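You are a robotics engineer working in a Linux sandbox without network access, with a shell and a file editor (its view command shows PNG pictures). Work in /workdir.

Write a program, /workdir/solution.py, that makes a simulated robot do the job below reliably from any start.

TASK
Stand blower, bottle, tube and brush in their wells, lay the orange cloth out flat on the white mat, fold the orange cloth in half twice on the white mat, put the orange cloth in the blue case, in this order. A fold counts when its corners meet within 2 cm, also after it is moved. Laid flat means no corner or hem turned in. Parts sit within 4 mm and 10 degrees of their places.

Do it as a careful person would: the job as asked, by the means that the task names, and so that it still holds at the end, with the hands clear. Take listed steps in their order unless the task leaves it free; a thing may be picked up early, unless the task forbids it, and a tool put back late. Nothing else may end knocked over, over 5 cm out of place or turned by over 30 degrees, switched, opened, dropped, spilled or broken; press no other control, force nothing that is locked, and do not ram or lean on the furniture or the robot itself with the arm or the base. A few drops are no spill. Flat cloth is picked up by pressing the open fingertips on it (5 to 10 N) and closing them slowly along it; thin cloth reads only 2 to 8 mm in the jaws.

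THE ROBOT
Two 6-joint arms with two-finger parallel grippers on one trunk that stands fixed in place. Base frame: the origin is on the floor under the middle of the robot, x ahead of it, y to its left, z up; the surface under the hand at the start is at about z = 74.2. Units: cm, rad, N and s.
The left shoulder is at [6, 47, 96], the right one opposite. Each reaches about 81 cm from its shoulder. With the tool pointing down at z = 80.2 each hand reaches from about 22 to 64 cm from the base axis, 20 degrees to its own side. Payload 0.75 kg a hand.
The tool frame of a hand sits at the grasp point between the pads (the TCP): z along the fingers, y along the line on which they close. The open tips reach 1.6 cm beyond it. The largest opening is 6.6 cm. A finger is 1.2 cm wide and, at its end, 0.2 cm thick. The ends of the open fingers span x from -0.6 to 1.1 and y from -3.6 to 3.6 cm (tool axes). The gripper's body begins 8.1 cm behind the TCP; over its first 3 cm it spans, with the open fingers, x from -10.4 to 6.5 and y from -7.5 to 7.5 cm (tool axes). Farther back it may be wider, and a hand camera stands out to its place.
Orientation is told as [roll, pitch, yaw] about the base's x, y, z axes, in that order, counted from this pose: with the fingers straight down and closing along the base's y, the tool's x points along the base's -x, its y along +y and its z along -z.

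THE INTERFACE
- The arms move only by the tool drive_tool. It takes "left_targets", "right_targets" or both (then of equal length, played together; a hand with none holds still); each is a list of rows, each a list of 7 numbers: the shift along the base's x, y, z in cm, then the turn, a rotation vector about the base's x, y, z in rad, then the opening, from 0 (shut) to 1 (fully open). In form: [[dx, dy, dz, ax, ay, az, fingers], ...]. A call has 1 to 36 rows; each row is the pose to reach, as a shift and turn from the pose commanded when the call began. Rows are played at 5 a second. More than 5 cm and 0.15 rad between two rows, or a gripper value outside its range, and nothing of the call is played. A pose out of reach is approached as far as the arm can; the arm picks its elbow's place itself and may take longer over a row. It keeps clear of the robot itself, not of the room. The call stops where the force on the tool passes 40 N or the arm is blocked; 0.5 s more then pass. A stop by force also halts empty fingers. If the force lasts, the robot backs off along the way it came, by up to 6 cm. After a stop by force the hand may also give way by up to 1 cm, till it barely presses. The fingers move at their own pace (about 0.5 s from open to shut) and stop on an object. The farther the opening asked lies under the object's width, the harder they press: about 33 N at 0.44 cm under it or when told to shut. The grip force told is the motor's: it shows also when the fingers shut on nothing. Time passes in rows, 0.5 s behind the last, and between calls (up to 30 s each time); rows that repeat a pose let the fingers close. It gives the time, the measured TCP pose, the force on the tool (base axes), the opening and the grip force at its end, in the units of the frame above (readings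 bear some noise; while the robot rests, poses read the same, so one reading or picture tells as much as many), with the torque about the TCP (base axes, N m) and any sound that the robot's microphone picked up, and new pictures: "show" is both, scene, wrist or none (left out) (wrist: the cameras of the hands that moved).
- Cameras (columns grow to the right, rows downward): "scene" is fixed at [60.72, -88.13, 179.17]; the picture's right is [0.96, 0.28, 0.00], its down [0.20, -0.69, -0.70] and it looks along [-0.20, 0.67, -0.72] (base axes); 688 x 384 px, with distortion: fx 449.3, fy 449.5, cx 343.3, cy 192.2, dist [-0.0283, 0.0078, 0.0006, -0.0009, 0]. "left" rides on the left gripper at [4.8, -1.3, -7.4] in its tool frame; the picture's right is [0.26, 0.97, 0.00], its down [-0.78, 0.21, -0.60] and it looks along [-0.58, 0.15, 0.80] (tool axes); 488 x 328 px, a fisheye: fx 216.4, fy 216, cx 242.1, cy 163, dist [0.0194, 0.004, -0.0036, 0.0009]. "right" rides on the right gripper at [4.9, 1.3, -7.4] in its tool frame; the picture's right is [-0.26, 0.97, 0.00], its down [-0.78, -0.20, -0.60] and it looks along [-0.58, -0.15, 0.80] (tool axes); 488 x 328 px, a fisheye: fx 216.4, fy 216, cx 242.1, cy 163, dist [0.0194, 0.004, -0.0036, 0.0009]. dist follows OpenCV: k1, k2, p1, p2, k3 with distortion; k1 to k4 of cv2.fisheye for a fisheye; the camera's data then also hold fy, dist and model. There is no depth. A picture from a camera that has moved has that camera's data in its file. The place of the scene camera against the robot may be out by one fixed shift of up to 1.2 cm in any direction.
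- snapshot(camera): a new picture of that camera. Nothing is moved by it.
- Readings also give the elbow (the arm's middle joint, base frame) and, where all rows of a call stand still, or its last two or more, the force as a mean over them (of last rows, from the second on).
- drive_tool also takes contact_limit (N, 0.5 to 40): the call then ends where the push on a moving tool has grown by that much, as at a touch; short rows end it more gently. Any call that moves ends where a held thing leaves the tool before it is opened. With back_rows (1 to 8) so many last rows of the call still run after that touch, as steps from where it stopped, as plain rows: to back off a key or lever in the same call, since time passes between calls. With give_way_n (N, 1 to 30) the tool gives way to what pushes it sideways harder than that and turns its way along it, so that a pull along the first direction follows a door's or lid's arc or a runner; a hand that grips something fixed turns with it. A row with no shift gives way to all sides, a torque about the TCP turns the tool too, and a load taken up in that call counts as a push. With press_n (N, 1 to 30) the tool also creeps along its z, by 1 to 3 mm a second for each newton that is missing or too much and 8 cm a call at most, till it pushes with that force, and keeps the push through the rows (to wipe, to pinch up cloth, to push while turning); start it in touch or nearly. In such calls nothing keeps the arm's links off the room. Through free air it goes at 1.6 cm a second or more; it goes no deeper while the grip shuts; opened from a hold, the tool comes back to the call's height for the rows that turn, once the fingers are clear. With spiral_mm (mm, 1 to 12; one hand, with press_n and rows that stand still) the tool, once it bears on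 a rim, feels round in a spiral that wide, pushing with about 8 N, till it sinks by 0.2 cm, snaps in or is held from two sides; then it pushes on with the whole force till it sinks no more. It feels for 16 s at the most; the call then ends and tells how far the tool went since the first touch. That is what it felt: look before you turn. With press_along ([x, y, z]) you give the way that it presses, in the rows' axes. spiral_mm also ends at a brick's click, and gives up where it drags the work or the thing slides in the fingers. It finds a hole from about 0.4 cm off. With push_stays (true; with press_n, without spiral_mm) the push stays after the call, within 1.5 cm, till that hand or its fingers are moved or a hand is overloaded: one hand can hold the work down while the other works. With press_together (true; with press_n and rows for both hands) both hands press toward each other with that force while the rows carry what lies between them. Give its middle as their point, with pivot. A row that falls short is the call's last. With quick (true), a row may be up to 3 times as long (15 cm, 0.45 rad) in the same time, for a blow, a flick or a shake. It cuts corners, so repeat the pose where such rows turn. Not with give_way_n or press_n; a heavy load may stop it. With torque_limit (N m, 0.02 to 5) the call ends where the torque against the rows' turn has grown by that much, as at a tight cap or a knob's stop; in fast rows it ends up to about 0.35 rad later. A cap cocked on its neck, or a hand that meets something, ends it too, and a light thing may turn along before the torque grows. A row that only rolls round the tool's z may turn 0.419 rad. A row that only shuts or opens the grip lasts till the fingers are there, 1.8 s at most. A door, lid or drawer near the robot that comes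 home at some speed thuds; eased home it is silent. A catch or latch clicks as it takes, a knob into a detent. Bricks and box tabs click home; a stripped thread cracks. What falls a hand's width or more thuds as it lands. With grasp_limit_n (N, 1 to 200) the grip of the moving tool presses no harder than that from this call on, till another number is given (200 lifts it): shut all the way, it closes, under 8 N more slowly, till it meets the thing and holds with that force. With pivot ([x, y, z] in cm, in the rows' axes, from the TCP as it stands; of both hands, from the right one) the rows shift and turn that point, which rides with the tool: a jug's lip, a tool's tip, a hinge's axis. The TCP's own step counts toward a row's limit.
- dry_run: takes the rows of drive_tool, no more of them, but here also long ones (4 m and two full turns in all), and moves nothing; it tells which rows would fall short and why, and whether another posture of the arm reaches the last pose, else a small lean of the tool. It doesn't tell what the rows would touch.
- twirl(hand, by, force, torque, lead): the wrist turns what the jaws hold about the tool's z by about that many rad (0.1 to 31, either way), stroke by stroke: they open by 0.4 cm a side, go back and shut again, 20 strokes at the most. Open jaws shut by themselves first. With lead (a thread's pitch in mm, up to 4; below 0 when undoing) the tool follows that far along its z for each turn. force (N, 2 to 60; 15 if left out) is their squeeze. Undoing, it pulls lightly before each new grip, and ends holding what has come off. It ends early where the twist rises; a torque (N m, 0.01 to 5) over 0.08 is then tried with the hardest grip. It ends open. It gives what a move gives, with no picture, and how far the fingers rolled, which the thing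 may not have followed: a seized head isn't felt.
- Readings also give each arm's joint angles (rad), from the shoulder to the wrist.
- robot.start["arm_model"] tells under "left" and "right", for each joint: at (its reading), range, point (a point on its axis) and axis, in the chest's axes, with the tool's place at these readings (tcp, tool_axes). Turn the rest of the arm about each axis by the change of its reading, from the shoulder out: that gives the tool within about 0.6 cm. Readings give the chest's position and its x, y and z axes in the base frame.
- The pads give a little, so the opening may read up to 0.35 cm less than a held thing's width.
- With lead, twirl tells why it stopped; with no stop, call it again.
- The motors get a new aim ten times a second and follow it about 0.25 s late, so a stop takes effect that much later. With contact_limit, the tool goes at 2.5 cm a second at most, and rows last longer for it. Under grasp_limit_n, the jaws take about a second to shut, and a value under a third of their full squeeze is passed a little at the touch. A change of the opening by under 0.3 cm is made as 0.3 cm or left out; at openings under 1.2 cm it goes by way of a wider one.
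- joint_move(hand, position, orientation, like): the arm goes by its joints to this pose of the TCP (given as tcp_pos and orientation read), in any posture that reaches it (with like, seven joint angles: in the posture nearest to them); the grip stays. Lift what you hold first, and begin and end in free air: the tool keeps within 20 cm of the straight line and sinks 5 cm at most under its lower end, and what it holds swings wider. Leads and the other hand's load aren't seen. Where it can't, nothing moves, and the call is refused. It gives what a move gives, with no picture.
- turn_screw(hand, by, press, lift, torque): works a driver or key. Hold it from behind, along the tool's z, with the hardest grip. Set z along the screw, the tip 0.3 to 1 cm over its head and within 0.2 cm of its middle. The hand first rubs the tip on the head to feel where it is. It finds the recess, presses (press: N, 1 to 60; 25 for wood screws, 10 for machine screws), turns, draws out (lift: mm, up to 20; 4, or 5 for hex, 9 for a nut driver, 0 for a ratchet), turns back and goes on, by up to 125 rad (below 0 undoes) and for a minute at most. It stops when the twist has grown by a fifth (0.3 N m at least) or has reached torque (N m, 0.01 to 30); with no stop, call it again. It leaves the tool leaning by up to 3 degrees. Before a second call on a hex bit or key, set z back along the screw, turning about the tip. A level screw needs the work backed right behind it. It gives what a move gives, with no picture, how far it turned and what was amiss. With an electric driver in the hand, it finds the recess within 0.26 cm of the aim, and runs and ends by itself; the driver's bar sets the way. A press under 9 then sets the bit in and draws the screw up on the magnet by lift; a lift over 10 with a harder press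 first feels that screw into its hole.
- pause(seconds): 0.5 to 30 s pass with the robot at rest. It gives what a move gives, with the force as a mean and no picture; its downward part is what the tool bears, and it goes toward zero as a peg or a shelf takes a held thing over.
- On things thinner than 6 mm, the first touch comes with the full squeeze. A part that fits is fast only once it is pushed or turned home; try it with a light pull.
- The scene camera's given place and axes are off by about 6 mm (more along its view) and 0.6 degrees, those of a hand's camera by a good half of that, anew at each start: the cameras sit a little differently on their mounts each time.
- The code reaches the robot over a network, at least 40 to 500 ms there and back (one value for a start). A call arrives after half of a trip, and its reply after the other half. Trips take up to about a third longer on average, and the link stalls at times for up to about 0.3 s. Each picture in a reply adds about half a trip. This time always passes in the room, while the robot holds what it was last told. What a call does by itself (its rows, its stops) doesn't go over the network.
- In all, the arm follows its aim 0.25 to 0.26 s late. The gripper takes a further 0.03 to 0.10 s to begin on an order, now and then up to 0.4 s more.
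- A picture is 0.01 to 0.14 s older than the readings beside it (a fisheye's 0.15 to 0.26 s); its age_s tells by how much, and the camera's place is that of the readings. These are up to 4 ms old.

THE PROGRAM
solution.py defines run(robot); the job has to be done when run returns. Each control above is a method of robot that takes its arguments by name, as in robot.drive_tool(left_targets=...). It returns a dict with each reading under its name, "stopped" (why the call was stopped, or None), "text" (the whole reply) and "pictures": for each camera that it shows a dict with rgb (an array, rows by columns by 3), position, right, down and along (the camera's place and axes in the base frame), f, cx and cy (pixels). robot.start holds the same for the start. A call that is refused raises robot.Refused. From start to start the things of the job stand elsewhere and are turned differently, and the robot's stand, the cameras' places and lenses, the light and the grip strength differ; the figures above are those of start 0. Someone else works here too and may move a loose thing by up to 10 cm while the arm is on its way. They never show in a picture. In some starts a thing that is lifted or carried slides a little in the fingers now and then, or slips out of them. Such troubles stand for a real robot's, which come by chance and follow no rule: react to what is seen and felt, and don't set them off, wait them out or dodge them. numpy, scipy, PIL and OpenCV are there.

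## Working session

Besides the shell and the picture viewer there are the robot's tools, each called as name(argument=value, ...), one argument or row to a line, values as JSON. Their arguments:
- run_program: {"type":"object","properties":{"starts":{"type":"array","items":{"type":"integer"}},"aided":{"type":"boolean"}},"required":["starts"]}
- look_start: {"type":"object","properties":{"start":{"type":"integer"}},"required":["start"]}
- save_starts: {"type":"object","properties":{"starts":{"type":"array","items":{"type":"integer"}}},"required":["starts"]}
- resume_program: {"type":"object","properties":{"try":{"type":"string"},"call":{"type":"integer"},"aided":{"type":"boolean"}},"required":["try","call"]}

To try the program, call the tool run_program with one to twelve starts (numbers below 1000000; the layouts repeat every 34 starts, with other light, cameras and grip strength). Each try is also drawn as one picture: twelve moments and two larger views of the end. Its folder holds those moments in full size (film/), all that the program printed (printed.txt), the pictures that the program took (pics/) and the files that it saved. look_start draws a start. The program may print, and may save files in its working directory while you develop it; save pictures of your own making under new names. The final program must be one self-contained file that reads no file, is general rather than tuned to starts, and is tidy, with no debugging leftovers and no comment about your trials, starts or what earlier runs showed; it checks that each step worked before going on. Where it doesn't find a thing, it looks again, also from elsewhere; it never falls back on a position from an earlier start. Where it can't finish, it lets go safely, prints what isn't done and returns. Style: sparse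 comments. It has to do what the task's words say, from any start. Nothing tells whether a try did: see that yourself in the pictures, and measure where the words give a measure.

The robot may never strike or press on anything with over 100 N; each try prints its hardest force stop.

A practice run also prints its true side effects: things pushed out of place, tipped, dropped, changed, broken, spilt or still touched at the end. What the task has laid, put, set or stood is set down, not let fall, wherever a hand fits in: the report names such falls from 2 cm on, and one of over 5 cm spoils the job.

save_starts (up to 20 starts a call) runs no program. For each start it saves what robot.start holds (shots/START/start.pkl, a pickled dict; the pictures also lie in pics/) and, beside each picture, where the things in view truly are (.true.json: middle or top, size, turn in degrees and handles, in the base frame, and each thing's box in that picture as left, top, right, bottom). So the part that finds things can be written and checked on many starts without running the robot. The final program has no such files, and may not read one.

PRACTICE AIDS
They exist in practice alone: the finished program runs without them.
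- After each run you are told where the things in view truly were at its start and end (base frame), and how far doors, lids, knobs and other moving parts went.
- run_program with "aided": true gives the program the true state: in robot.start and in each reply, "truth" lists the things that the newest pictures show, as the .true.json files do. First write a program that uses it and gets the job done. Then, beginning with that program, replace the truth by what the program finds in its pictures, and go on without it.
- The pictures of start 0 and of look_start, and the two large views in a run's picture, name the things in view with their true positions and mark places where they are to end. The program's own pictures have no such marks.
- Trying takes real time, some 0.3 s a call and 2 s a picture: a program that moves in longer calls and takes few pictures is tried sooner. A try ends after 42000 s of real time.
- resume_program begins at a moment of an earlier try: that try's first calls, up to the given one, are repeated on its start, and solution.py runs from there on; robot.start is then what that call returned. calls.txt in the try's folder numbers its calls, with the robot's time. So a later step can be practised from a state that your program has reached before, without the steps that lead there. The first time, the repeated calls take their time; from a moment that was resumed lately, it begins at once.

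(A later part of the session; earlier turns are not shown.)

View /workdir/v/a.png

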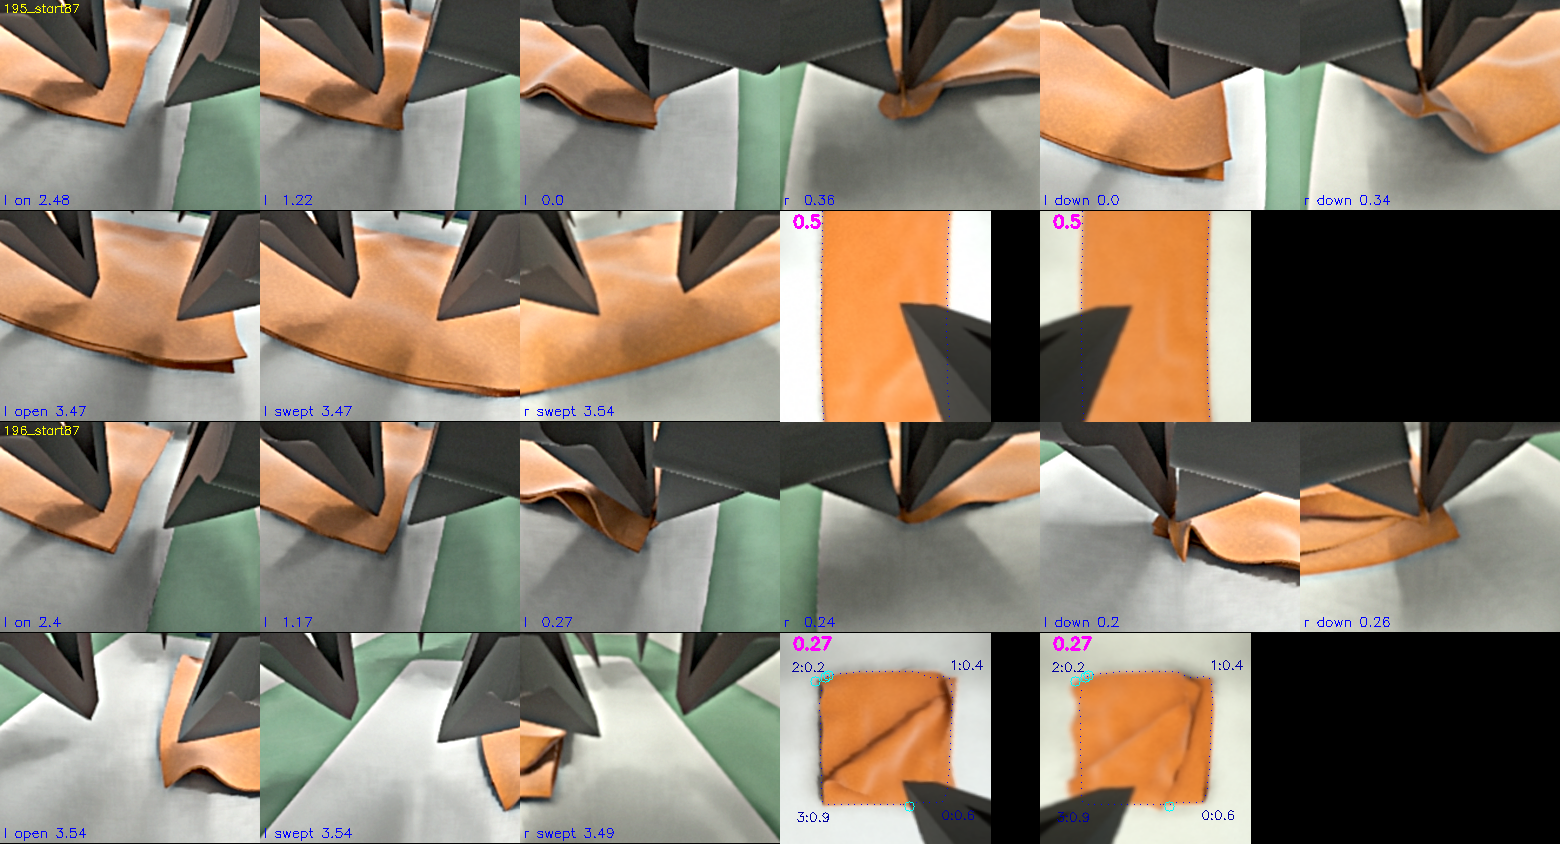

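```bash
cd /workdir; python3 - <<'EOF'
s=open('e74.py').read()
s=s.replace("flap=(1.5,2.6)","flap=(2.8,2.6),slope=.75").replace("apex=11,short=.5","apex=8,short=.8").replace("press,.3)","press,.45)").replace("ins=(1.8,2.2)","ins=(2.,2.2)")
s=s.replace("pts=[first+(1-np.cos(s*np.pi))/2*(last-first)+apex*np.sin(s*np.pi)**1.5*UP for s in S]","D=norm(last-first); pts=[first+s*(last-first)+min(apex,1.3*s*D,slope*(1-s)*D)*UP for s in S]")
s=s.replace("near(c,'on',L); staged(c,G,press,sq,(.5,0),arms=[L]); near(c,'',R)","staged(c,G,press,sq,(.4,0),arms=[L])").replace("c.follow(paths); tell","c.follow({a:p[:14] for a,p in paths.items()}); tell(c,'top'); near(c,'top',L); c.follow({a:p[14:21] for a,p in paths.items()}); near(c,'',L); c.follow({a:p[21:] for a,p in paths.items()}); tell")
open('e74.py','w').write(s)
EOF
./build.sh e74.py; echo '[{},{"flap":[2.4,2.2],"slope":0.5,"apex":6,"ins":[1.5,2.0]}]' > queue.json
```

```text
(no output)
```

resume_program(
  try="147_start87",
  call=380,
  aided=true,
)

```text
start 87: the program ran to its end; ended at 625 s after 27 calls; force stops 0; side effects: none; picture: runs/197_start87/film.png
truly, at the start (base frame, cm): black air blower middle [51.4, 39.2, 79.4], turned -174.0 degrees; white spray bottle middle [42.5, 44.8, 79.1], turned 87.0 degrees; yellow swab tube middle [43.1, 33.6, 78.2], turned -69.0 degrees; red keyboard brush middle [61.8, 29.5, 78.6], turned -78.0 degrees; orange cloth middle [31.5, 41.8, 76.1], its own corners [[27.1, 40.1, 74.1], [35.9, 37.2, 74.1], [32.4, 35.3, 82.7], [29.9, 56.0, 74.3]], 22% lying open; white mat top [43.5, 6.0, 74.2], turned -90.0 degrees; blue case top [37.0, -27.5, 74.4], turned -90.0 degrees; blue case middle [40.2, -27.5, 75.5], turned -90.0 degrees
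truly, at the end (base frame, cm): black air blower middle [51.6, -19.5, 79.8], turned 100.0 degrees; white spray bottle middle [51.5, -25.9, 79.5], turned 16.0 degrees; yellow swab tube middle [51.6, -31.3, 78.6], turned -112.0 degrees; red keyboard brush middle [51.6, -36.1, 79.0], turned -122.0 degrees; orange cloth middle [47.5, 1.6, 74.7], its own corners [[55.3, 8.8, 74.3], [55.4, 8.5, 74.4], [54.3, 8.2, 76.3], [40.6, 0.7, 76.3]], 25% lying open; white mat top [43.5, 6.0, 74.2], turned -90.0 degrees; blue case top [37.0, -27.5, 74.4], turned -90.0 degrees; blue case middle [40.2, -27.5, 75.5], turned -90.0 degrees
```

resume_program(
  try="147_start87",
  call=380,
  aided=true,
)

```text
start 87: the program ran to its end; ended at 626 s after 27 calls; force stops 0; side effects: none; picture: runs/198_start87/film.png
truly, at the start (base frame, cm): black air blower middle [51.4, 39.2, 79.4], turned -174.0 degrees; white spray bottle middle [42.5, 44.8, 79.1], turned 87.0 degrees; yellow swab tube middle [43.1, 33.6, 78.2], turned -69.0 degrees; red keyboard brush middle [61.8, 29.5, 78.6], turned -78.0 degrees; orange cloth middle [31.5, 41.8, 76.1], its own corners [[27.1, 40.1, 74.1], [35.9, 37.2, 74.1], [32.4, 35.3, 82.7], [29.9, 56.0, 74.3]], 22% lying open; white mat top [43.5, 6.0, 74.2], turned -90.0 degrees; blue case top [37.0, -27.5, 74.4], turned -90.0 degrees; blue case middle [40.2, -27.5, 75.5], turned -90.0 degrees
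truly, at the end (base frame, cm): black air blower middle [51.6, -19.5, 79.8], turned 100.0 degrees; white spray bottle middle [51.5, -25.9, 79.5], turned 16.0 degrees; yellow swab tube middle [51.6, -31.3, 78.6], turned -112.0 degrees; red keyboard brush middle [51.6, -36.1, 79.0], turned -122.0 degrees; orange cloth middle [48.1, 1.6, 74.6], its own corners [[55.5, 8.8, 74.3], [55.7, 8.5, 74.4], [54.7, 7.9, 74.8], [44.9, 2.0, 75.8]], 26% lying open; white mat top [43.5, 6.0, 74.2], turned -90.0 degrees; blue case top [37.0, -27.5, 74.4], turned -90.0 degrees; blue case middle [40.2, -27.5, 75.5], turned -90.0 degrees
```

```bash
cd /workdir; ./show.sh 197 198
```

```text
== runs/197_start87
SEEN 0 VARIANT {}
quad [-16.99 -11.07  12.13 -11.74  12.12   2.57 -17.59   2.82] [-17.29 -11.67  12.18 -11.95  12.14   2.59 -17.54   2.62]
  down [ 0.18 -0.17  1.93 74.63 10.  ] [ 0.18  0.32 -2.4  74.69  8.7 ]
  at 0.4   0:(11.6 2.7 0.1) 1:(11.7 2.5 0.3) 2:(-16.2 2.3 0.6) 3:(-16.7 2.0 0.1) max 28.4 [1.36, 1.31] R (-15.5 -9.0 0.5) L (-15.3 0.4 0.5) top 75.8
  at 0     0:(11.6 2.8 0.1) 1:(11.6 2.5 0.3) 2:(-15.4 2.2 0.8) 3:(-16.4 2.5 0.5) max 28.0 [0.61, 0.26] R (-14.9 -8.9 0.6) L (-14.8 0.3 0.5) top 75.9
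  top      0:(11.6 2.8 0.1) 1:(11.7 2.5 0.2) 2:(-2.0 2.1 7.6) 3:(-10.6 -6.1 0.1) max 23.9 [0.22, 0.2] R (-1.7 -9.5 8.2) L (-1.9 0.4 8.2) top 83.3
  down     0:(11.8 2.8 0.1) 1:(11.9 2.5 0.2) 2:(8.4 1.8 0.6) 3:(-3.0 -5.3 2.0) max 17.0 [0.22, 0.2] R (8.8 -9.1 1.2) L (8.5 0.2 1.2) top 76.4
  open     0:(11.8 2.8 0.1) 1:(11.9 2.5 0.2) 2:(10.8 2.2 2.1) 3:(-2.9 -5.3 2.1) max 16.9 [3.5, 3.49] R (10.6 -9.2 1.0) L (10.3 0.2 1.3) top 76.4
  FOLDED   0:(11.8 2.8 0.1) 1:(11.9 2.5 0.2) 2:(10.8 2.2 2.1) 3:(-2.9 -5.3 2.1) max 16.9 [3.5, 3.5] R (13.2 -9.2 7.3) L (13.2 0.4 7.8) top 76.4
  sides [14.95 14.65 15.04 14.36] [0.39 0.32 0.28 0.38] 0.1 216.72
== runs/198_start87
SEEN 0 VARIANT {'flap': [2.4, 2.2], 'slope': 0.5, 'apex': 6, 'ins': [1.5, 2.0]}
quad [-16.99 -11.07  12.13 -11.74  12.12   2.57 -17.59   2.82] [-17.29 -11.67  12.18 -11.95  12.14   2.59 -17.54   2.62]
  down [ 0.17 -0.22  1.97 74.65  8.9 ] [ 0.24  0.15 -2.32 74.63  9.2 ]
  at 0.4   0:(11.8 2.7 0.1) 1:(12.0 2.4 0.2) 2:(-15.6 2.0 1.3) 3:(-15.5 1.5 0.6) max 27.6 [1.12, 1.17] R (-15.7 -9.3 0.5) L (-15.6 0.8 0.5) top 75.9
  at 0     0:(11.8 2.7 0.1) 1:(12.0 2.4 0.2) 2:(-15.3 1.5 1.2) 3:(-15.3 1.2 0.1) max 27.3 [0.24, 0.24] R (-14.9 -9.4 0.6) L (-15.2 0.8 0.6) top 75.6
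  top      0:(11.8 2.7 0.1) 1:(12.0 2.4 0.2) 2:(-1.9 1.7 6.4) 3:(-9.0 -4.2 1.3) max 22.0 [0.19, 0.24] R (-1.9 -9.6 5.8) L (-2.0 0.9 5.8) top 80.9
  down     0:(12.0 2.8 0.1) 1:(12.2 2.5 0.2) 2:(9.0 1.6 1.8) 3:(1.4 -3.8 1.6) max 12.6 [0.19, 0.24] R (9.3 -9.6 1.2) L (9.0 0.7 1.3) top 76.3
  open     0:(12.0 2.8 0.1) 1:(12.2 2.5 0.2) 2:(11.2 1.9 0.5) 3:(1.4 -4.0 1.6) max 12.7 [3.49, 3.54] R (11.2 -9.9 1.2) L (10.9 0.9 1.1) top 76.0
  FOLDED   0:(12.0 2.8 0.1) 1:(12.2 2.5 0.2) 2:(11.2 1.9 0.6) 3:(1.4 -4.0 1.6) max 12.7 [3.49, 3.54] R (13.6 -9.8 7.1) L (13.6 0.9 7.6) top 76.0
  sides [15.15 14.46 15.06 14.25] [0.37 0.38 0.21 0.45] 0.12 216.14
```

View /workdir/v/a.png

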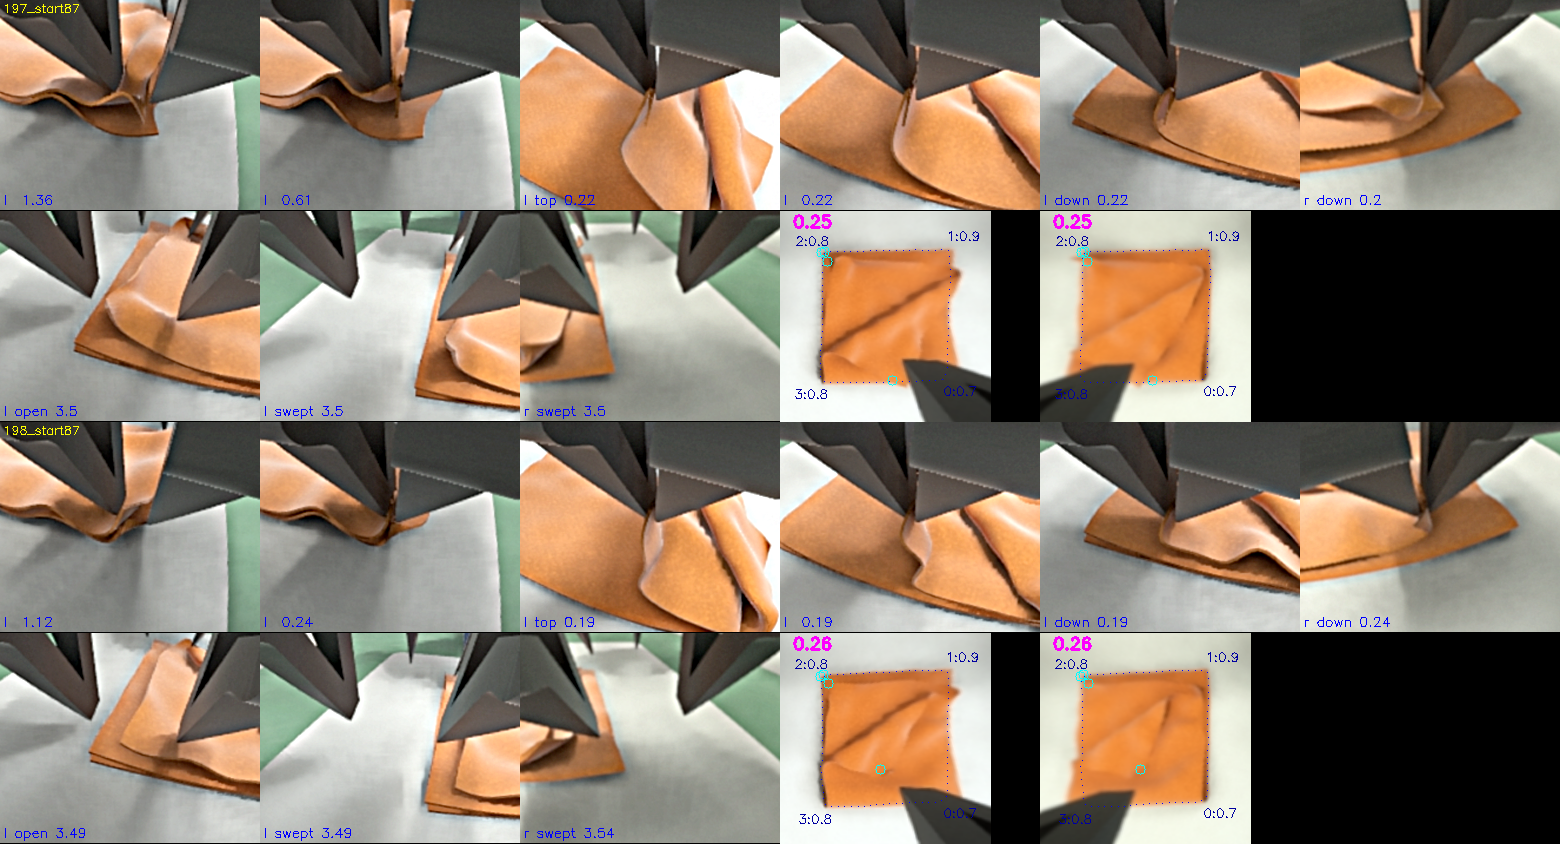

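```bash
cd /workdir; sed -n '/^def trail/,/^def over/p' e74.py | head -n -1 >> dev.py; cat > e75.py <<'EOF'
def catch(c,flap=(2.9,2.6),gap=1.0,ins=(2.2,2.2),lean=(.5,.5),tilt=(.06,.04),press=5,sq=200,pre=0,rows=6,out=1.0,drift=1.):
    c.outline=o=Outline([c.look(a) for a in c.arms],c.mat.point(-3,-3)) if c.left.tip[2]>95 else c.see_cloth(30)
    L,R=c.arms; nr,fr,fl,nl=Q=corners_of(o); held=nl,nr; across=unit(nl-nr); way=np.cross(across,UP); G={}; o0=cc(c)
    for a,p,i,l,f,t in zip(c.arms,held,ins,lean,flap,tilt):
        cl=bearing(across)-a.side*np.pi/2; w=f+gap
        G[a]=g=Grip(p-i*a.side*across+(f-w/2)*way,cl,w,drift*w/2*way,-l*a.side*across,t*heading(cl)@way)
        c.can_take(a,g); g.lean=-a.side*across*np.arccos(-g.pose[1][2,2])
    c.move({a:[a.raised(g.pose,6)] for a,g in G.items()},step=4,rest=0); c.touch_down(G,press,.6)
    if pre:
        staged(c,{R:G[R]},press,sq,(0,),rows,arms=[]); c.go(R,(R.pose[0]+pre*UP,R.pose[1])); staged(c,{L:G[L]},press,sq,(0,),rows,arms=[L])
    else: staged(c,G,press,sq,(0,),rows,arms=[L])
    P={a:a.pose for a in G}; w0=L.opening
    if pre: P[R]=P[R][0]-pre*UP,P[R][1]
    c.move({a:[(p+6*UP+2*way,S)] for a,(p,S) in P.items()},step=1.5); near(c,'up',L); o1=cc(c)
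    log('TRY',V['now'],'HELD' if norm(o1[2:]-L.tip).max()<4.2 else 'lost',norm(o1[2:]-L.tip),w0,L.opening,R.opening,'before',(o0[2]-o0[3]),o0[0]-o0[1],o0[3,0])
    c.move({a:[(p+.4*UP-.5*way,S)] for a,(p,S) in P.items()},step=1.5)
    c.follow({a:[(p+.4*UP-(.5+s*(G[a].width/2+out))*way,S) for s in np.linspace(0,1,5)[1:]] for a,(p,S) in P.items()},{a:(G[a].width+out)/6.6 for a in G},grasp_limit_n=200); c.lift_off(G); c.cloth_at=o.centre
def run(robot):
    e=Exp(robot,'/workdir/runs/116_start87/packed'); Q=popq()
    def body(c):
        for v in Q: V['now']=v; catch(c,**v)
    record(e.c,robot,body)
EOF
sed -i "s/for a in arms or G: near/for a in G if arms is None else arms: near/" dev.py
./build.sh e75.py; echo '[[{},{"pre":4},{"tilt":[0.09,0.04],"press":3},{"rows":2},{"lean":[0.3,0.7]},{"pre":4,"tilt":[0.09,0.04]}]]' > queue.json
```

```text
(no output)
```

resume_program(
  try="147_start87",
  call=380,
  aided=true,
)

```text
start 87: the program ran to its end; ended at 736 s after 112 calls; force stops 0; side effects: none; picture: runs/199_start87/film.png
truly, at the start (base frame, cm): black air blower middle [51.4, 39.2, 79.4], turned -174.0 degrees; white spray bottle middle [42.5, 44.8, 79.1], turned 87.0 degrees; yellow swab tube middle [43.1, 33.6, 78.2], turned -69.0 degrees; red keyboard brush middle [61.8, 29.5, 78.6], turned -78.0 degrees; orange cloth middle [31.5, 41.8, 76.1], its own corners [[27.1, 40.1, 74.1], [35.9, 37.2, 74.1], [32.4, 35.3, 82.7], [29.9, 56.0, 74.3]], 22% lying open; white mat top [43.5, 6.0, 74.2], turned -90.0 degrees; blue case top [37.0, -27.5, 74.4], turned -90.0 degrees; blue case middle [40.2, -27.5, 75.5], turned -90.0 degrees
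truly, at the end (base frame, cm): black air blower middle [51.6, -19.5, 79.8], turned 100.0 degrees; white spray bottle middle [51.5, -25.9, 79.5], turned 16.0 degrees; yellow swab tube middle [51.6, -31.3, 78.6], turned -112.0 degrees; red keyboard brush middle [51.6, -36.1, 79.0], turned -122.0 degrees; orange cloth middle [37.5, 3.1, 74.4], its own corners [[52.5, 8.8, 74.3], [52.3, 8.7, 74.5], [25.3, 11.5, 75.0], [24.3, 9.9, 74.3]], 50% lying open; white mat top [43.5, 6.0, 74.2], turned -90.0 degrees; blue case top [37.0, -27.5, 74.4], turned -90.0 degrees; blue case middle [40.2, -27.5, 75.5], turned -90.0 degrees
```

```bash
cd /workdir; ./show.sh 199 | grep -vE "^  (down|at)"
```

```text
== runs/199_start87
TRY {} HELD [2.05 1.45] 0.29 0.27 0.32 before [0.  0.  0.6] [-0.2  0.4 -0.1] 26.22
TRY {'pre': 4} HELD [2.39 1.17] 0.24 0.24 0.37 before [0.4 0.3 0.7] [ 0.3  0.  -0.2] 26.52
TRY {'tilt': [0.09, 0.04], 'press': 3} HELD [2.18 0.55] 0.34 0.32 0.0 before [-0.8  1.3  1.2] [ 0.3  0.  -0.2] 26.32
TRY {'rows': 2} HELD [2.44 0.67] 0.24 0.24 0.0 before [0.8 1.5 0.4] [ 0.3  0.  -0.2] 25.62
TRY {'lean': [0.3, 0.7]} HELD [2.59 0.69] 0.34 0.29 0.0 before [1.  1.7 0.9] [ 0.3  0.  -0.2] 25.42
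STOP 91 stopped in row 5 (right hand): the arm was blocked (hand on the robot's body); the commanded pose is now the measured one
TRY {'pre': 4, 'tilt': [0.09, 0.04]} HELD [2.5  0.59] 0.36 0.31 0.0 before [0.6 1.6 1.2] [ 0.3 -0.1 -0.2] 25.32
```

View /workdir/v/a.png

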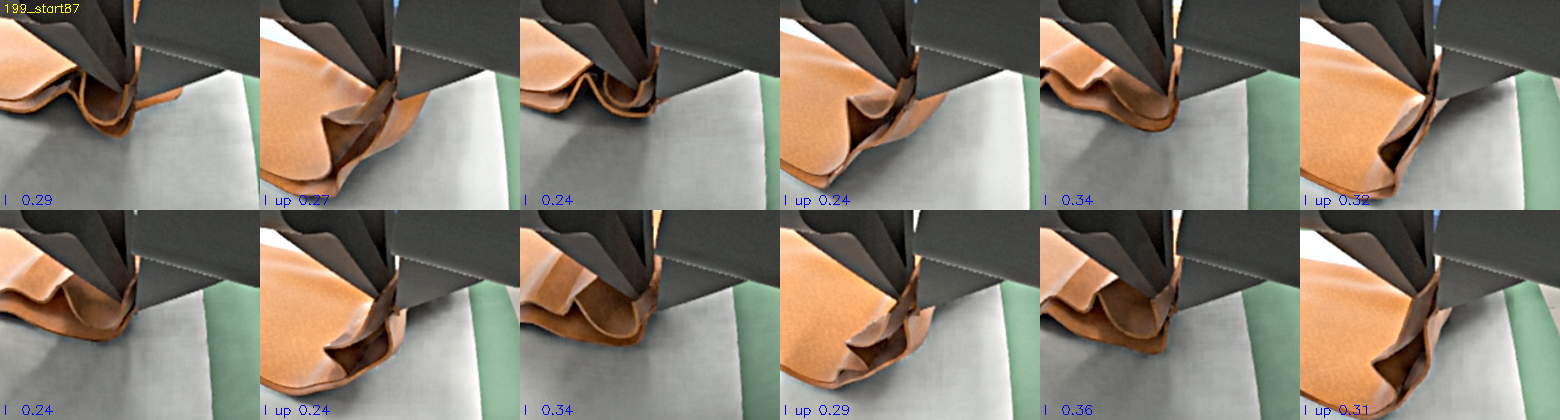

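```bash
cd /workdir; python3 - <<'EOF'
s=open('e74.py').read()
s=s.replace("flap=(2.8,2.6),slope=.75","flap=(2.9,2.7),slope=.6").replace("apex=8,short=.8","apex=7,short=.4").replace("ins=(2.,2.2)","ins=(2.2,2.2)").replace("tilt=.03","tilt=.065")
s=s.replace("staged(c,G,press,sq,(.4,0),arms=[L])","staged(c,G,press,sq,(0,),6,arms=[L])").replace("c.follow({a:p[14:21] for a,p in paths.items()}); near(c,'',L); c.follow({a:p[21:]","c.follow({a:p[14:]").replace("; near(c,'down',R)","").replace("; near(c,'swept',R)","").replace("for k in (0,1)","for k in (0,)").replace("    log('quad'","    #log('quad'")
open('e74.py','w').write(s)
EOF
./build.sh e74.py; echo '[{},{"flap":[2.5,2.5],"tilt":0.08},{"flap":[3.2,3.0],"ins":[2.6,2.2]},{"ins":[1.6,2.2],"press":3.5}]' > queue.json
```

```text
(no output)
```

resume_program(
  try="147_start87",
  call=380,
  aided=true,
)

```text
start 87: the program ran to its end; ended at 623 s after 21 calls; force stops 0; side effects: none; picture: runs/200_start87/film.png
truly, at the start (base frame, cm): black air blower middle [51.4, 39.2, 79.4], turned -174.0 degrees; white spray bottle middle [42.5, 44.8, 79.1], turned 87.0 degrees; yellow swab tube middle [43.1, 33.6, 78.2], turned -69.0 degrees; red keyboard brush middle [61.8, 29.5, 78.6], turned -78.0 degrees; orange cloth middle [31.5, 41.8, 76.1], its own corners [[27.1, 40.1, 74.1], [35.9, 37.2, 74.1], [32.4, 35.3, 82.7], [29.9, 56.0, 74.3]], 22% lying open; white mat top [43.5, 6.0, 74.2], turned -90.0 degrees; blue case top [37.0, -27.5, 74.4], turned -90.0 degrees; blue case middle [40.2, -27.5, 75.5], turned -90.0 degrees
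truly, at the end (base frame, cm): black air blower middle [51.6, -19.5, 79.8], turned 100.0 degrees; white spray bottle middle [51.5, -25.9, 79.5], turned 16.0 degrees; yellow swab tube middle [51.6, -31.3, 78.6], turned -112.0 degrees; red keyboard brush middle [51.6, -36.1, 79.0], turned -122.0 degrees; orange cloth middle [48.4, 2.1, 74.7], its own corners [[55.6, 9.1, 74.3], [55.2, 9.2, 74.4], [55.5, 8.7, 74.7], [53.5, 8.4, 74.9]], 27% lying open; white mat top [43.5, 6.0, 74.2], turned -90.0 degrees; blue case top [37.0, -27.5, 74.4], turned -90.0 degrees; blue case middle [40.2, -27.5, 75.5], turned -90.0 degrees
```

resume_program(
  try="147_start87",
  call=380,
  aided=true,
)

```text
start 87: the program ran to its end; ended at 624 s after 22 calls; force stops 0; side effects: none; picture: runs/201_start87/film.png
truly, at the start (base frame, cm): black air blower middle [51.4, 39.2, 79.4], turned -174.0 degrees; white spray bottle middle [42.5, 44.8, 79.1], turned 87.0 degrees; yellow swab tube middle [43.1, 33.6, 78.2], turned -69.0 degrees; red keyboard brush middle [61.8, 29.5, 78.6], turned -78.0 degrees; orange cloth middle [31.5, 41.8, 76.1], its own corners [[27.1, 40.1, 74.1], [35.9, 37.2, 74.1], [32.4, 35.3, 82.7], [29.9, 56.0, 74.3]], 22% lying open; white mat top [43.5, 6.0, 74.2], turned -90.0 degrees; blue case top [37.0, -27.5, 74.4], turned -90.0 degrees; blue case middle [40.2, -27.5, 75.5], turned -90.0 degrees
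truly, at the end (base frame, cm): black air blower middle [51.6, -19.5, 79.8], turned 100.0 degrees; white spray bottle middle [51.5, -25.9, 79.5], turned 16.0 degrees; yellow swab tube middle [51.6, -31.3, 78.6], turned -112.0 degrees; red keyboard brush middle [51.6, -36.1, 79.0], turned -122.0 degrees; orange cloth middle [47.4, 1.9, 74.8], its own corners [[54.4, 9.0, 74.3], [54.0, 9.0, 74.4], [55.3, 8.0, 75.0], [46.7, 6.1, 74.6]], 25% lying open; white mat top [43.5, 6.0, 74.2], turned -90.0 degrees; blue case top [37.0, -27.5, 74.4], turned -90.0 degrees; blue case middle [40.2, -27.5, 75.5], turned -90.0 degrees
```

resume_program(
  try="147_start87",
  call=380,
  aided=true,
)

```text
start 87: the program ran to its end; ended at 623 s after 21 calls; force stops 0; side effects: none; picture: runs/202_start87/film.png
truly, at the start (base frame, cm): black air blower middle [51.4, 39.2, 79.4], turned -174.0 degrees; white spray bottle middle [42.5, 44.8, 79.1], turned 87.0 degrees; yellow swab tube middle [43.1, 33.6, 78.2], turned -69.0 degrees; red keyboard brush middle [61.8, 29.5, 78.6], turned -78.0 degrees; orange cloth middle [31.5, 41.8, 76.1], its own corners [[27.1, 40.1, 74.1], [35.9, 37.2, 74.1], [32.4, 35.3, 82.7], [29.9, 56.0, 74.3]], 22% lying open; white mat top [43.5, 6.0, 74.2], turned -90.0 degrees; blue case top [37.0, -27.5, 74.4], turned -90.0 degrees; blue case middle [40.2, -27.5, 75.5], turned -90.0 degrees
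truly, at the end (base frame, cm): black air blower middle [51.6, -19.5, 79.8], turned 100.0 degrees; white spray bottle middle [51.5, -25.9, 79.5], turned 16.0 degrees; yellow swab tube middle [51.6, -31.3, 78.6], turned -112.0 degrees; red keyboard brush middle [51.6, -36.1, 79.0], turned -122.0 degrees; orange cloth middle [47.6, 0.8, 74.7], its own corners [[54.6, 8.7, 74.3], [54.7, 8.4, 74.5], [55.3, 8.1, 74.5], [40.8, -2.0, 77.1]], 26% lying open; white mat top [43.5, 6.0, 74.2], turned -90.0 degrees; blue case top [37.0, -27.5, 74.4], turned -90.0 degrees; blue case middle [40.2, -27.5, 75.5], turned -90.0 degrees
```

resume_program(
  try="147_start87",
  call=380,
  aided=true,
)

```text
start 87: the program ran to its end; ended at 623 s after 21 calls; force stops 0; side effects: none; picture: runs/203_start87/film.png
truly, at the start (base frame, cm): black air blower middle [51.4, 39.2, 79.4], turned -174.0 degrees; white spray bottle middle [42.5, 44.8, 79.1], turned 87.0 degrees; yellow swab tube middle [43.1, 33.6, 78.2], turned -69.0 degrees; red keyboard brush middle [61.8, 29.5, 78.6], turned -78.0 degrees; orange cloth middle [31.5, 41.8, 76.1], its own corners [[27.1, 40.1, 74.1], [35.9, 37.2, 74.1], [32.4, 35.3, 82.7], [29.9, 56.0, 74.3]], 22% lying open; white mat top [43.5, 6.0, 74.2], turned -90.0 degrees; blue case top [37.0, -27.5, 74.4], turned -90.0 degrees; blue case middle [40.2, -27.5, 75.5], turned -90.0 degrees
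truly, at the end (base frame, cm): black air blower middle [51.6, -19.5, 79.8], turned 100.0 degrees; white spray bottle middle [51.5, -25.9, 79.5], turned 16.0 degrees; yellow swab tube middle [51.6, -31.3, 78.6], turned -112.0 degrees; red keyboard brush middle [51.6, -36.1, 79.0], turned -122.0 degrees; orange cloth middle [48.2, 1.9, 74.6], its own corners [[56.0, 8.8, 74.3], [56.2, 8.5, 74.4], [55.4, 8.2, 74.6], [53.6, 8.0, 75.0]], 27% lying open; white mat top [43.5, 6.0, 74.2], turned -90.0 degrees; blue case top [37.0, -27.5, 74.4], turned -90.0 degrees; blue case middle [40.2, -27.5, 75.5], turned -90.0 degrees
```

```bash
cd /workdir; ./show.sh 200 201 202 203 | grep -vE "^  (down \[|top|open)"
```

```text
== runs/200_start87
SEEN 0 VARIANT {}
  at 0     0:(11.2 2.9 0.1) 1:(10.8 2.9 0.3) 2:(-14.9 2.7 1.8) 3:(-14.9 1.8 1.4) max 26.2 [0.22, 0.65] R (-14.7 -9.1 0.8) L (-14.6 0.1 0.7) top 76.9
  down     0:(12.1 3.1 0.1) 1:(11.8 3.2 0.3) 2:(9.1 2.4 2.8) 3:(8.8 1.6 2.3) max 4.2 [0.22, 0.2] R (9.2 -9.3 1.5) L (8.9 -0.1 1.4) top 77.5
  FOLDED   0:(12.1 3.1 0.1) 1:(11.7 3.2 0.2) 2:(12.0 2.7 0.5) 3:(10.0 2.4 0.7) max 2.3 [3.5, 3.52] R (14.0 -9.3 8.3) L (13.4 0.2 7.3) top 76.4
  sides [15.3  14.61 15.38 14.51] [0.54 0.72 0.4  0.65] 0.34 220.68
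== runs/201_start87
SEEN 0 VARIANT {'flap': [2.5, 2.5], 'tilt': 0.08}
  at 0     0:(10.8 3.0 0.1) 1:(10.3 3.0 0.3) 2:(-15.6 1.8 1.7) 3:(-16.4 2.7 0.1) max 27.2 [0.27, 0.44] R (-14.9 -9.0 0.5) L (-15.3 0.4 0.5) top 76.1
  down     0:(10.9 2.9 0.1) 1:(10.5 3.0 0.3) 2:(9.1 1.7 2.2) 3:(3.3 0.1 0.6) max 8.1 [0.27, 0.17] R (9.4 -9.5 1.2) L (9.2 0.1 1.1) top 77.5
  FOLDED   0:(10.9 3.0 0.1) 1:(10.5 3.0 0.2) 2:(11.8 2.0 0.8) 3:(3.2 0.1 0.4) max 8.8 [3.54, 3.49] R (14.1 -9.4 8.4) L (13.8 0.2 7.4) top 77.7
  sides [14.31 14.47 15.51 14.4 ] [0.25 0.24 1.08 0.47] 0.16 213.59
== runs/202_start87
SEEN 0 VARIANT {'flap': [3.2, 3.0], 'ins': [2.6, 2.2]}
  at 0     0:(11.2 2.5 0.1) 1:(11.3 2.2 0.3) 2:(-15.1 1.9 2.5) 3:(-14.7 0.4 1.2) max 26.5 [0.9, 0.26] R (-14.5 -9.1 0.5) L (-14.3 -0.3 0.5) top 76.7
  down     0:(11.2 2.7 0.1) 1:(11.2 2.4 0.3) 2:(8.2 1.8 3.1) 3:(-2.3 -7.8 3.8) max 17.5 [0.88, 0.26] R (9.0 -9.5 1.3) L (8.8 -0.6 1.1) top 78.0
  FOLDED   0:(11.1 2.7 0.1) 1:(11.2 2.4 0.3) 2:(11.8 2.1 0.3) 3:(-2.7 -8.0 2.9) max 17.9 [3.47, 3.54] R (13.5 -9.6 7.9) L (13.3 -0.4 7.5) top 77.1
  sides [14.38 14.63 14.84 14.38] [0.18 0.27 0.36 0.48] 0.09 211.82
== runs/203_start87
SEEN 0 VARIANT {'ins': [1.6, 2.2], 'press': 3.5}
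  at 0     0:(11.2 2.9 0.1) 1:(11.3 2.6 0.2) 2:(-14.9 1.7 3.0) 3:(-15.0 2.1 1.3) max 26.4 [0.27, 0.29] R (-14.4 -9.1 0.7) L (-14.7 0.5 1.0) top 77.2
  down     0:(12.5 2.8 0.1) 1:(12.7 2.5 0.2) 2:(8.9 1.6 3.3) 3:(8.6 1.8 1.7) max 5.0 [0.31, 0.19] R (9.1 -9.4 1.3) L (8.8 0.2 1.4) top 77.5
  FOLDED   0:(12.5 2.8 0.1) 1:(12.7 2.5 0.2) 2:(11.9 2.2 0.4) 3:(10.1 2.0 0.8) max 2.7 [3.49, 3.45] R (13.7 -9.4 8.1) L (13.5 0.4 7.8) top 76.3
  sides [15.71 14.64 15.69 14.22] [0.5  0.39 0.28 0.6 ] 0.18 224.72
```

View /workdir/v/a.png

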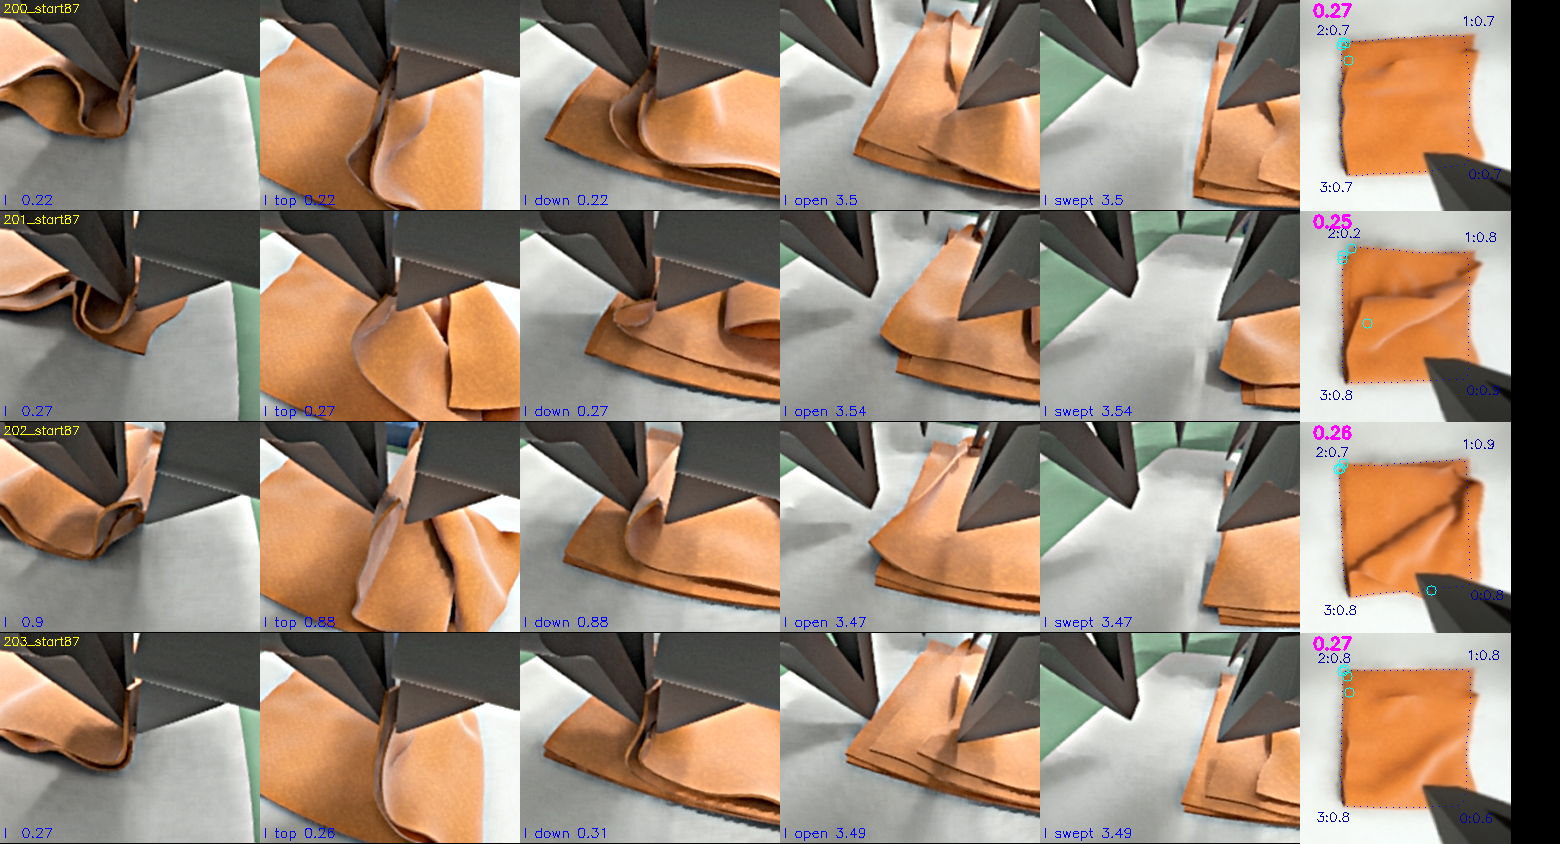

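```bash
cd /workdir; sed -n '/^def prows/,/^class Still/p' dev.py; grep -l grip_trial e*.py; grep -h "grip_trial" e*.py | cut -c1-220; grep -lE "scoop|ramp|flick" runs/*/log.txt; grep -hE "scoop|ramp|flick" runs/*/log.txt | cut -c1-200 | head -20
```

```text
def prows(c,arm,poses,grips,press=None):
    # rows as relative tool poses from the present one
    p0,R0=arm.pose
    rows=[[*map(float,p-p0),*map(float,rotvec(R@R0.T)),float(g)] for (p,R),g in zip(poses,grips)]
    k=dict(press_n=press,press_along=[0,0,-1]) if press else {}
    arm.grip=grips[-1]
    return c.call('drive_tool',**{arm.name+'_targets':rows},grasp_limit_n=200,**k)['stopped']
def finger_pose(point,R,sign,w):
    # pose with the finger on the side sign of tool y at point
    return point-R@(TIP+[0,sign*w/2,0]),R
def grip_trial(c,arm,kind,edge,inward,flip,idx,f=4,slope=.05,press=5,lift=7,push=3):
    s=-1 if flip else 1; o0=cc(c); cl=bearing(s*inward); ax=np.cross(inward,UP)
    if kind=='edge':
        w=min(6.6,f+1); g=Grip(edge+(f-w/2)*inward,cl,w,w/2*inward,slope=s*slope); assert c.can_take(arm,g); c.pinch({arm:g},press,200,0.0)
    if kind=='top':
        w=f; g=Grip(edge+(.8+w/2)*inward,cl,w,w/2*inward,slope=s*slope); assert c.can_take(arm,g); c.pinch({arm:g},press,200,0.0); f=f+.8
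    if kind=='arc':
        w=f+1; g=Grip(edge+(f-w/2)*inward,cl,w,w/2*inward,slope=s*slope); assert c.can_take(arm,g); c.touch_down({arm:g},press)
        c.bear_down({arm:[(x/2*inward,(w-x)/6.6) for x in (.6,1.2,1.7,1.7)]},press); w-=1.7
        p,R=arm.pose; inner=p+R@(TIP+[0,s*w/2,0]); sh=np.r_[np.linspace(0,1,7)[1:],1]
        prows(c,arm,[finger_pose(inner,rot(-ax*min(.5,x))@R,s,w*(1-x)) for x in sh],list((1-sh)*w/6.6),press)
    if kind=='scoop':
        w=4.0; R=rot(ax*slope)@attitude(cl-np.pi/2); low=at_height(edge-1.2*inward,MAT_Z)
        c.take_turn(arm); c.go(arm,finger_pose(low+8*UP,R,-s,w),finger_pose(low+.6*UP,R,-s,w),grip=w/6.6); c.land([arm],press)
        log('  landed',arm.pose[0]+arm.pose[1]@(TIP+[0,-s*w/2,0])-low,arm.force)
        c.bear_down({arm:[(x*inward,arm.grip) for x in np.linspace(0,1.2+push,9)[1:]]},press); snap(c,'in',arm); log('  in',cc(c)[idx]-o0[idx])
        p,R=arm.pose; outer=p+R@(TIP+[0,-s*w/2,0]); sh=np.r_[np.linspace(0,1,7)[1:],1]
        prows(c,arm,[finger_pose(outer,rot(-ax*x*.3)@R,-s,w*(1-x)) for x in sh],list((1-sh)*w/6.6),press); f=push
    o1=cc(c); a=arm.opening; snap(c,f'{kind} f{f} s{slope}',arm)
    c.trace({arm:[(arm.tip+lift*UP+.3*lift*inward,cl)]},step=1.2); o2=cc(c)
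    log('TRY',kind,arm.name,'f',f,'slope',slope,'F',press,'open',a,arm.opening,c.reading[arm.name+'_grasp_force'],'z',o2[idx,2]-MAT_Z,'moved',(o1-o0)[idx]@inward,'from tip',norm(o2-arm.tip)[idx],'pair',norm(o2[idx[0]]-o2[idx[1]]))
    c.trace({arm:[(at_height(edge+f*inward,MAT_Z+.6),cl)]},step=1.2)
    c.release({arm:-(f+1)*inward}); log('    back',(cc(c)-o0)[idx].ravel())
class Still:
e29.py
            grip_trial(c,L,kind,*left_end(c),**k)
            grip_trial(c,R,kind,*right_hem(c),**k)
runs/048_start3/log.txt
TRY scoop left f 3 slope 0.8 F 3 open 0.23 0.23 33.0 z [ 8.1 11.1] moved [0.5 1.5] from tip [1.67 4.75] pair 3.35
```

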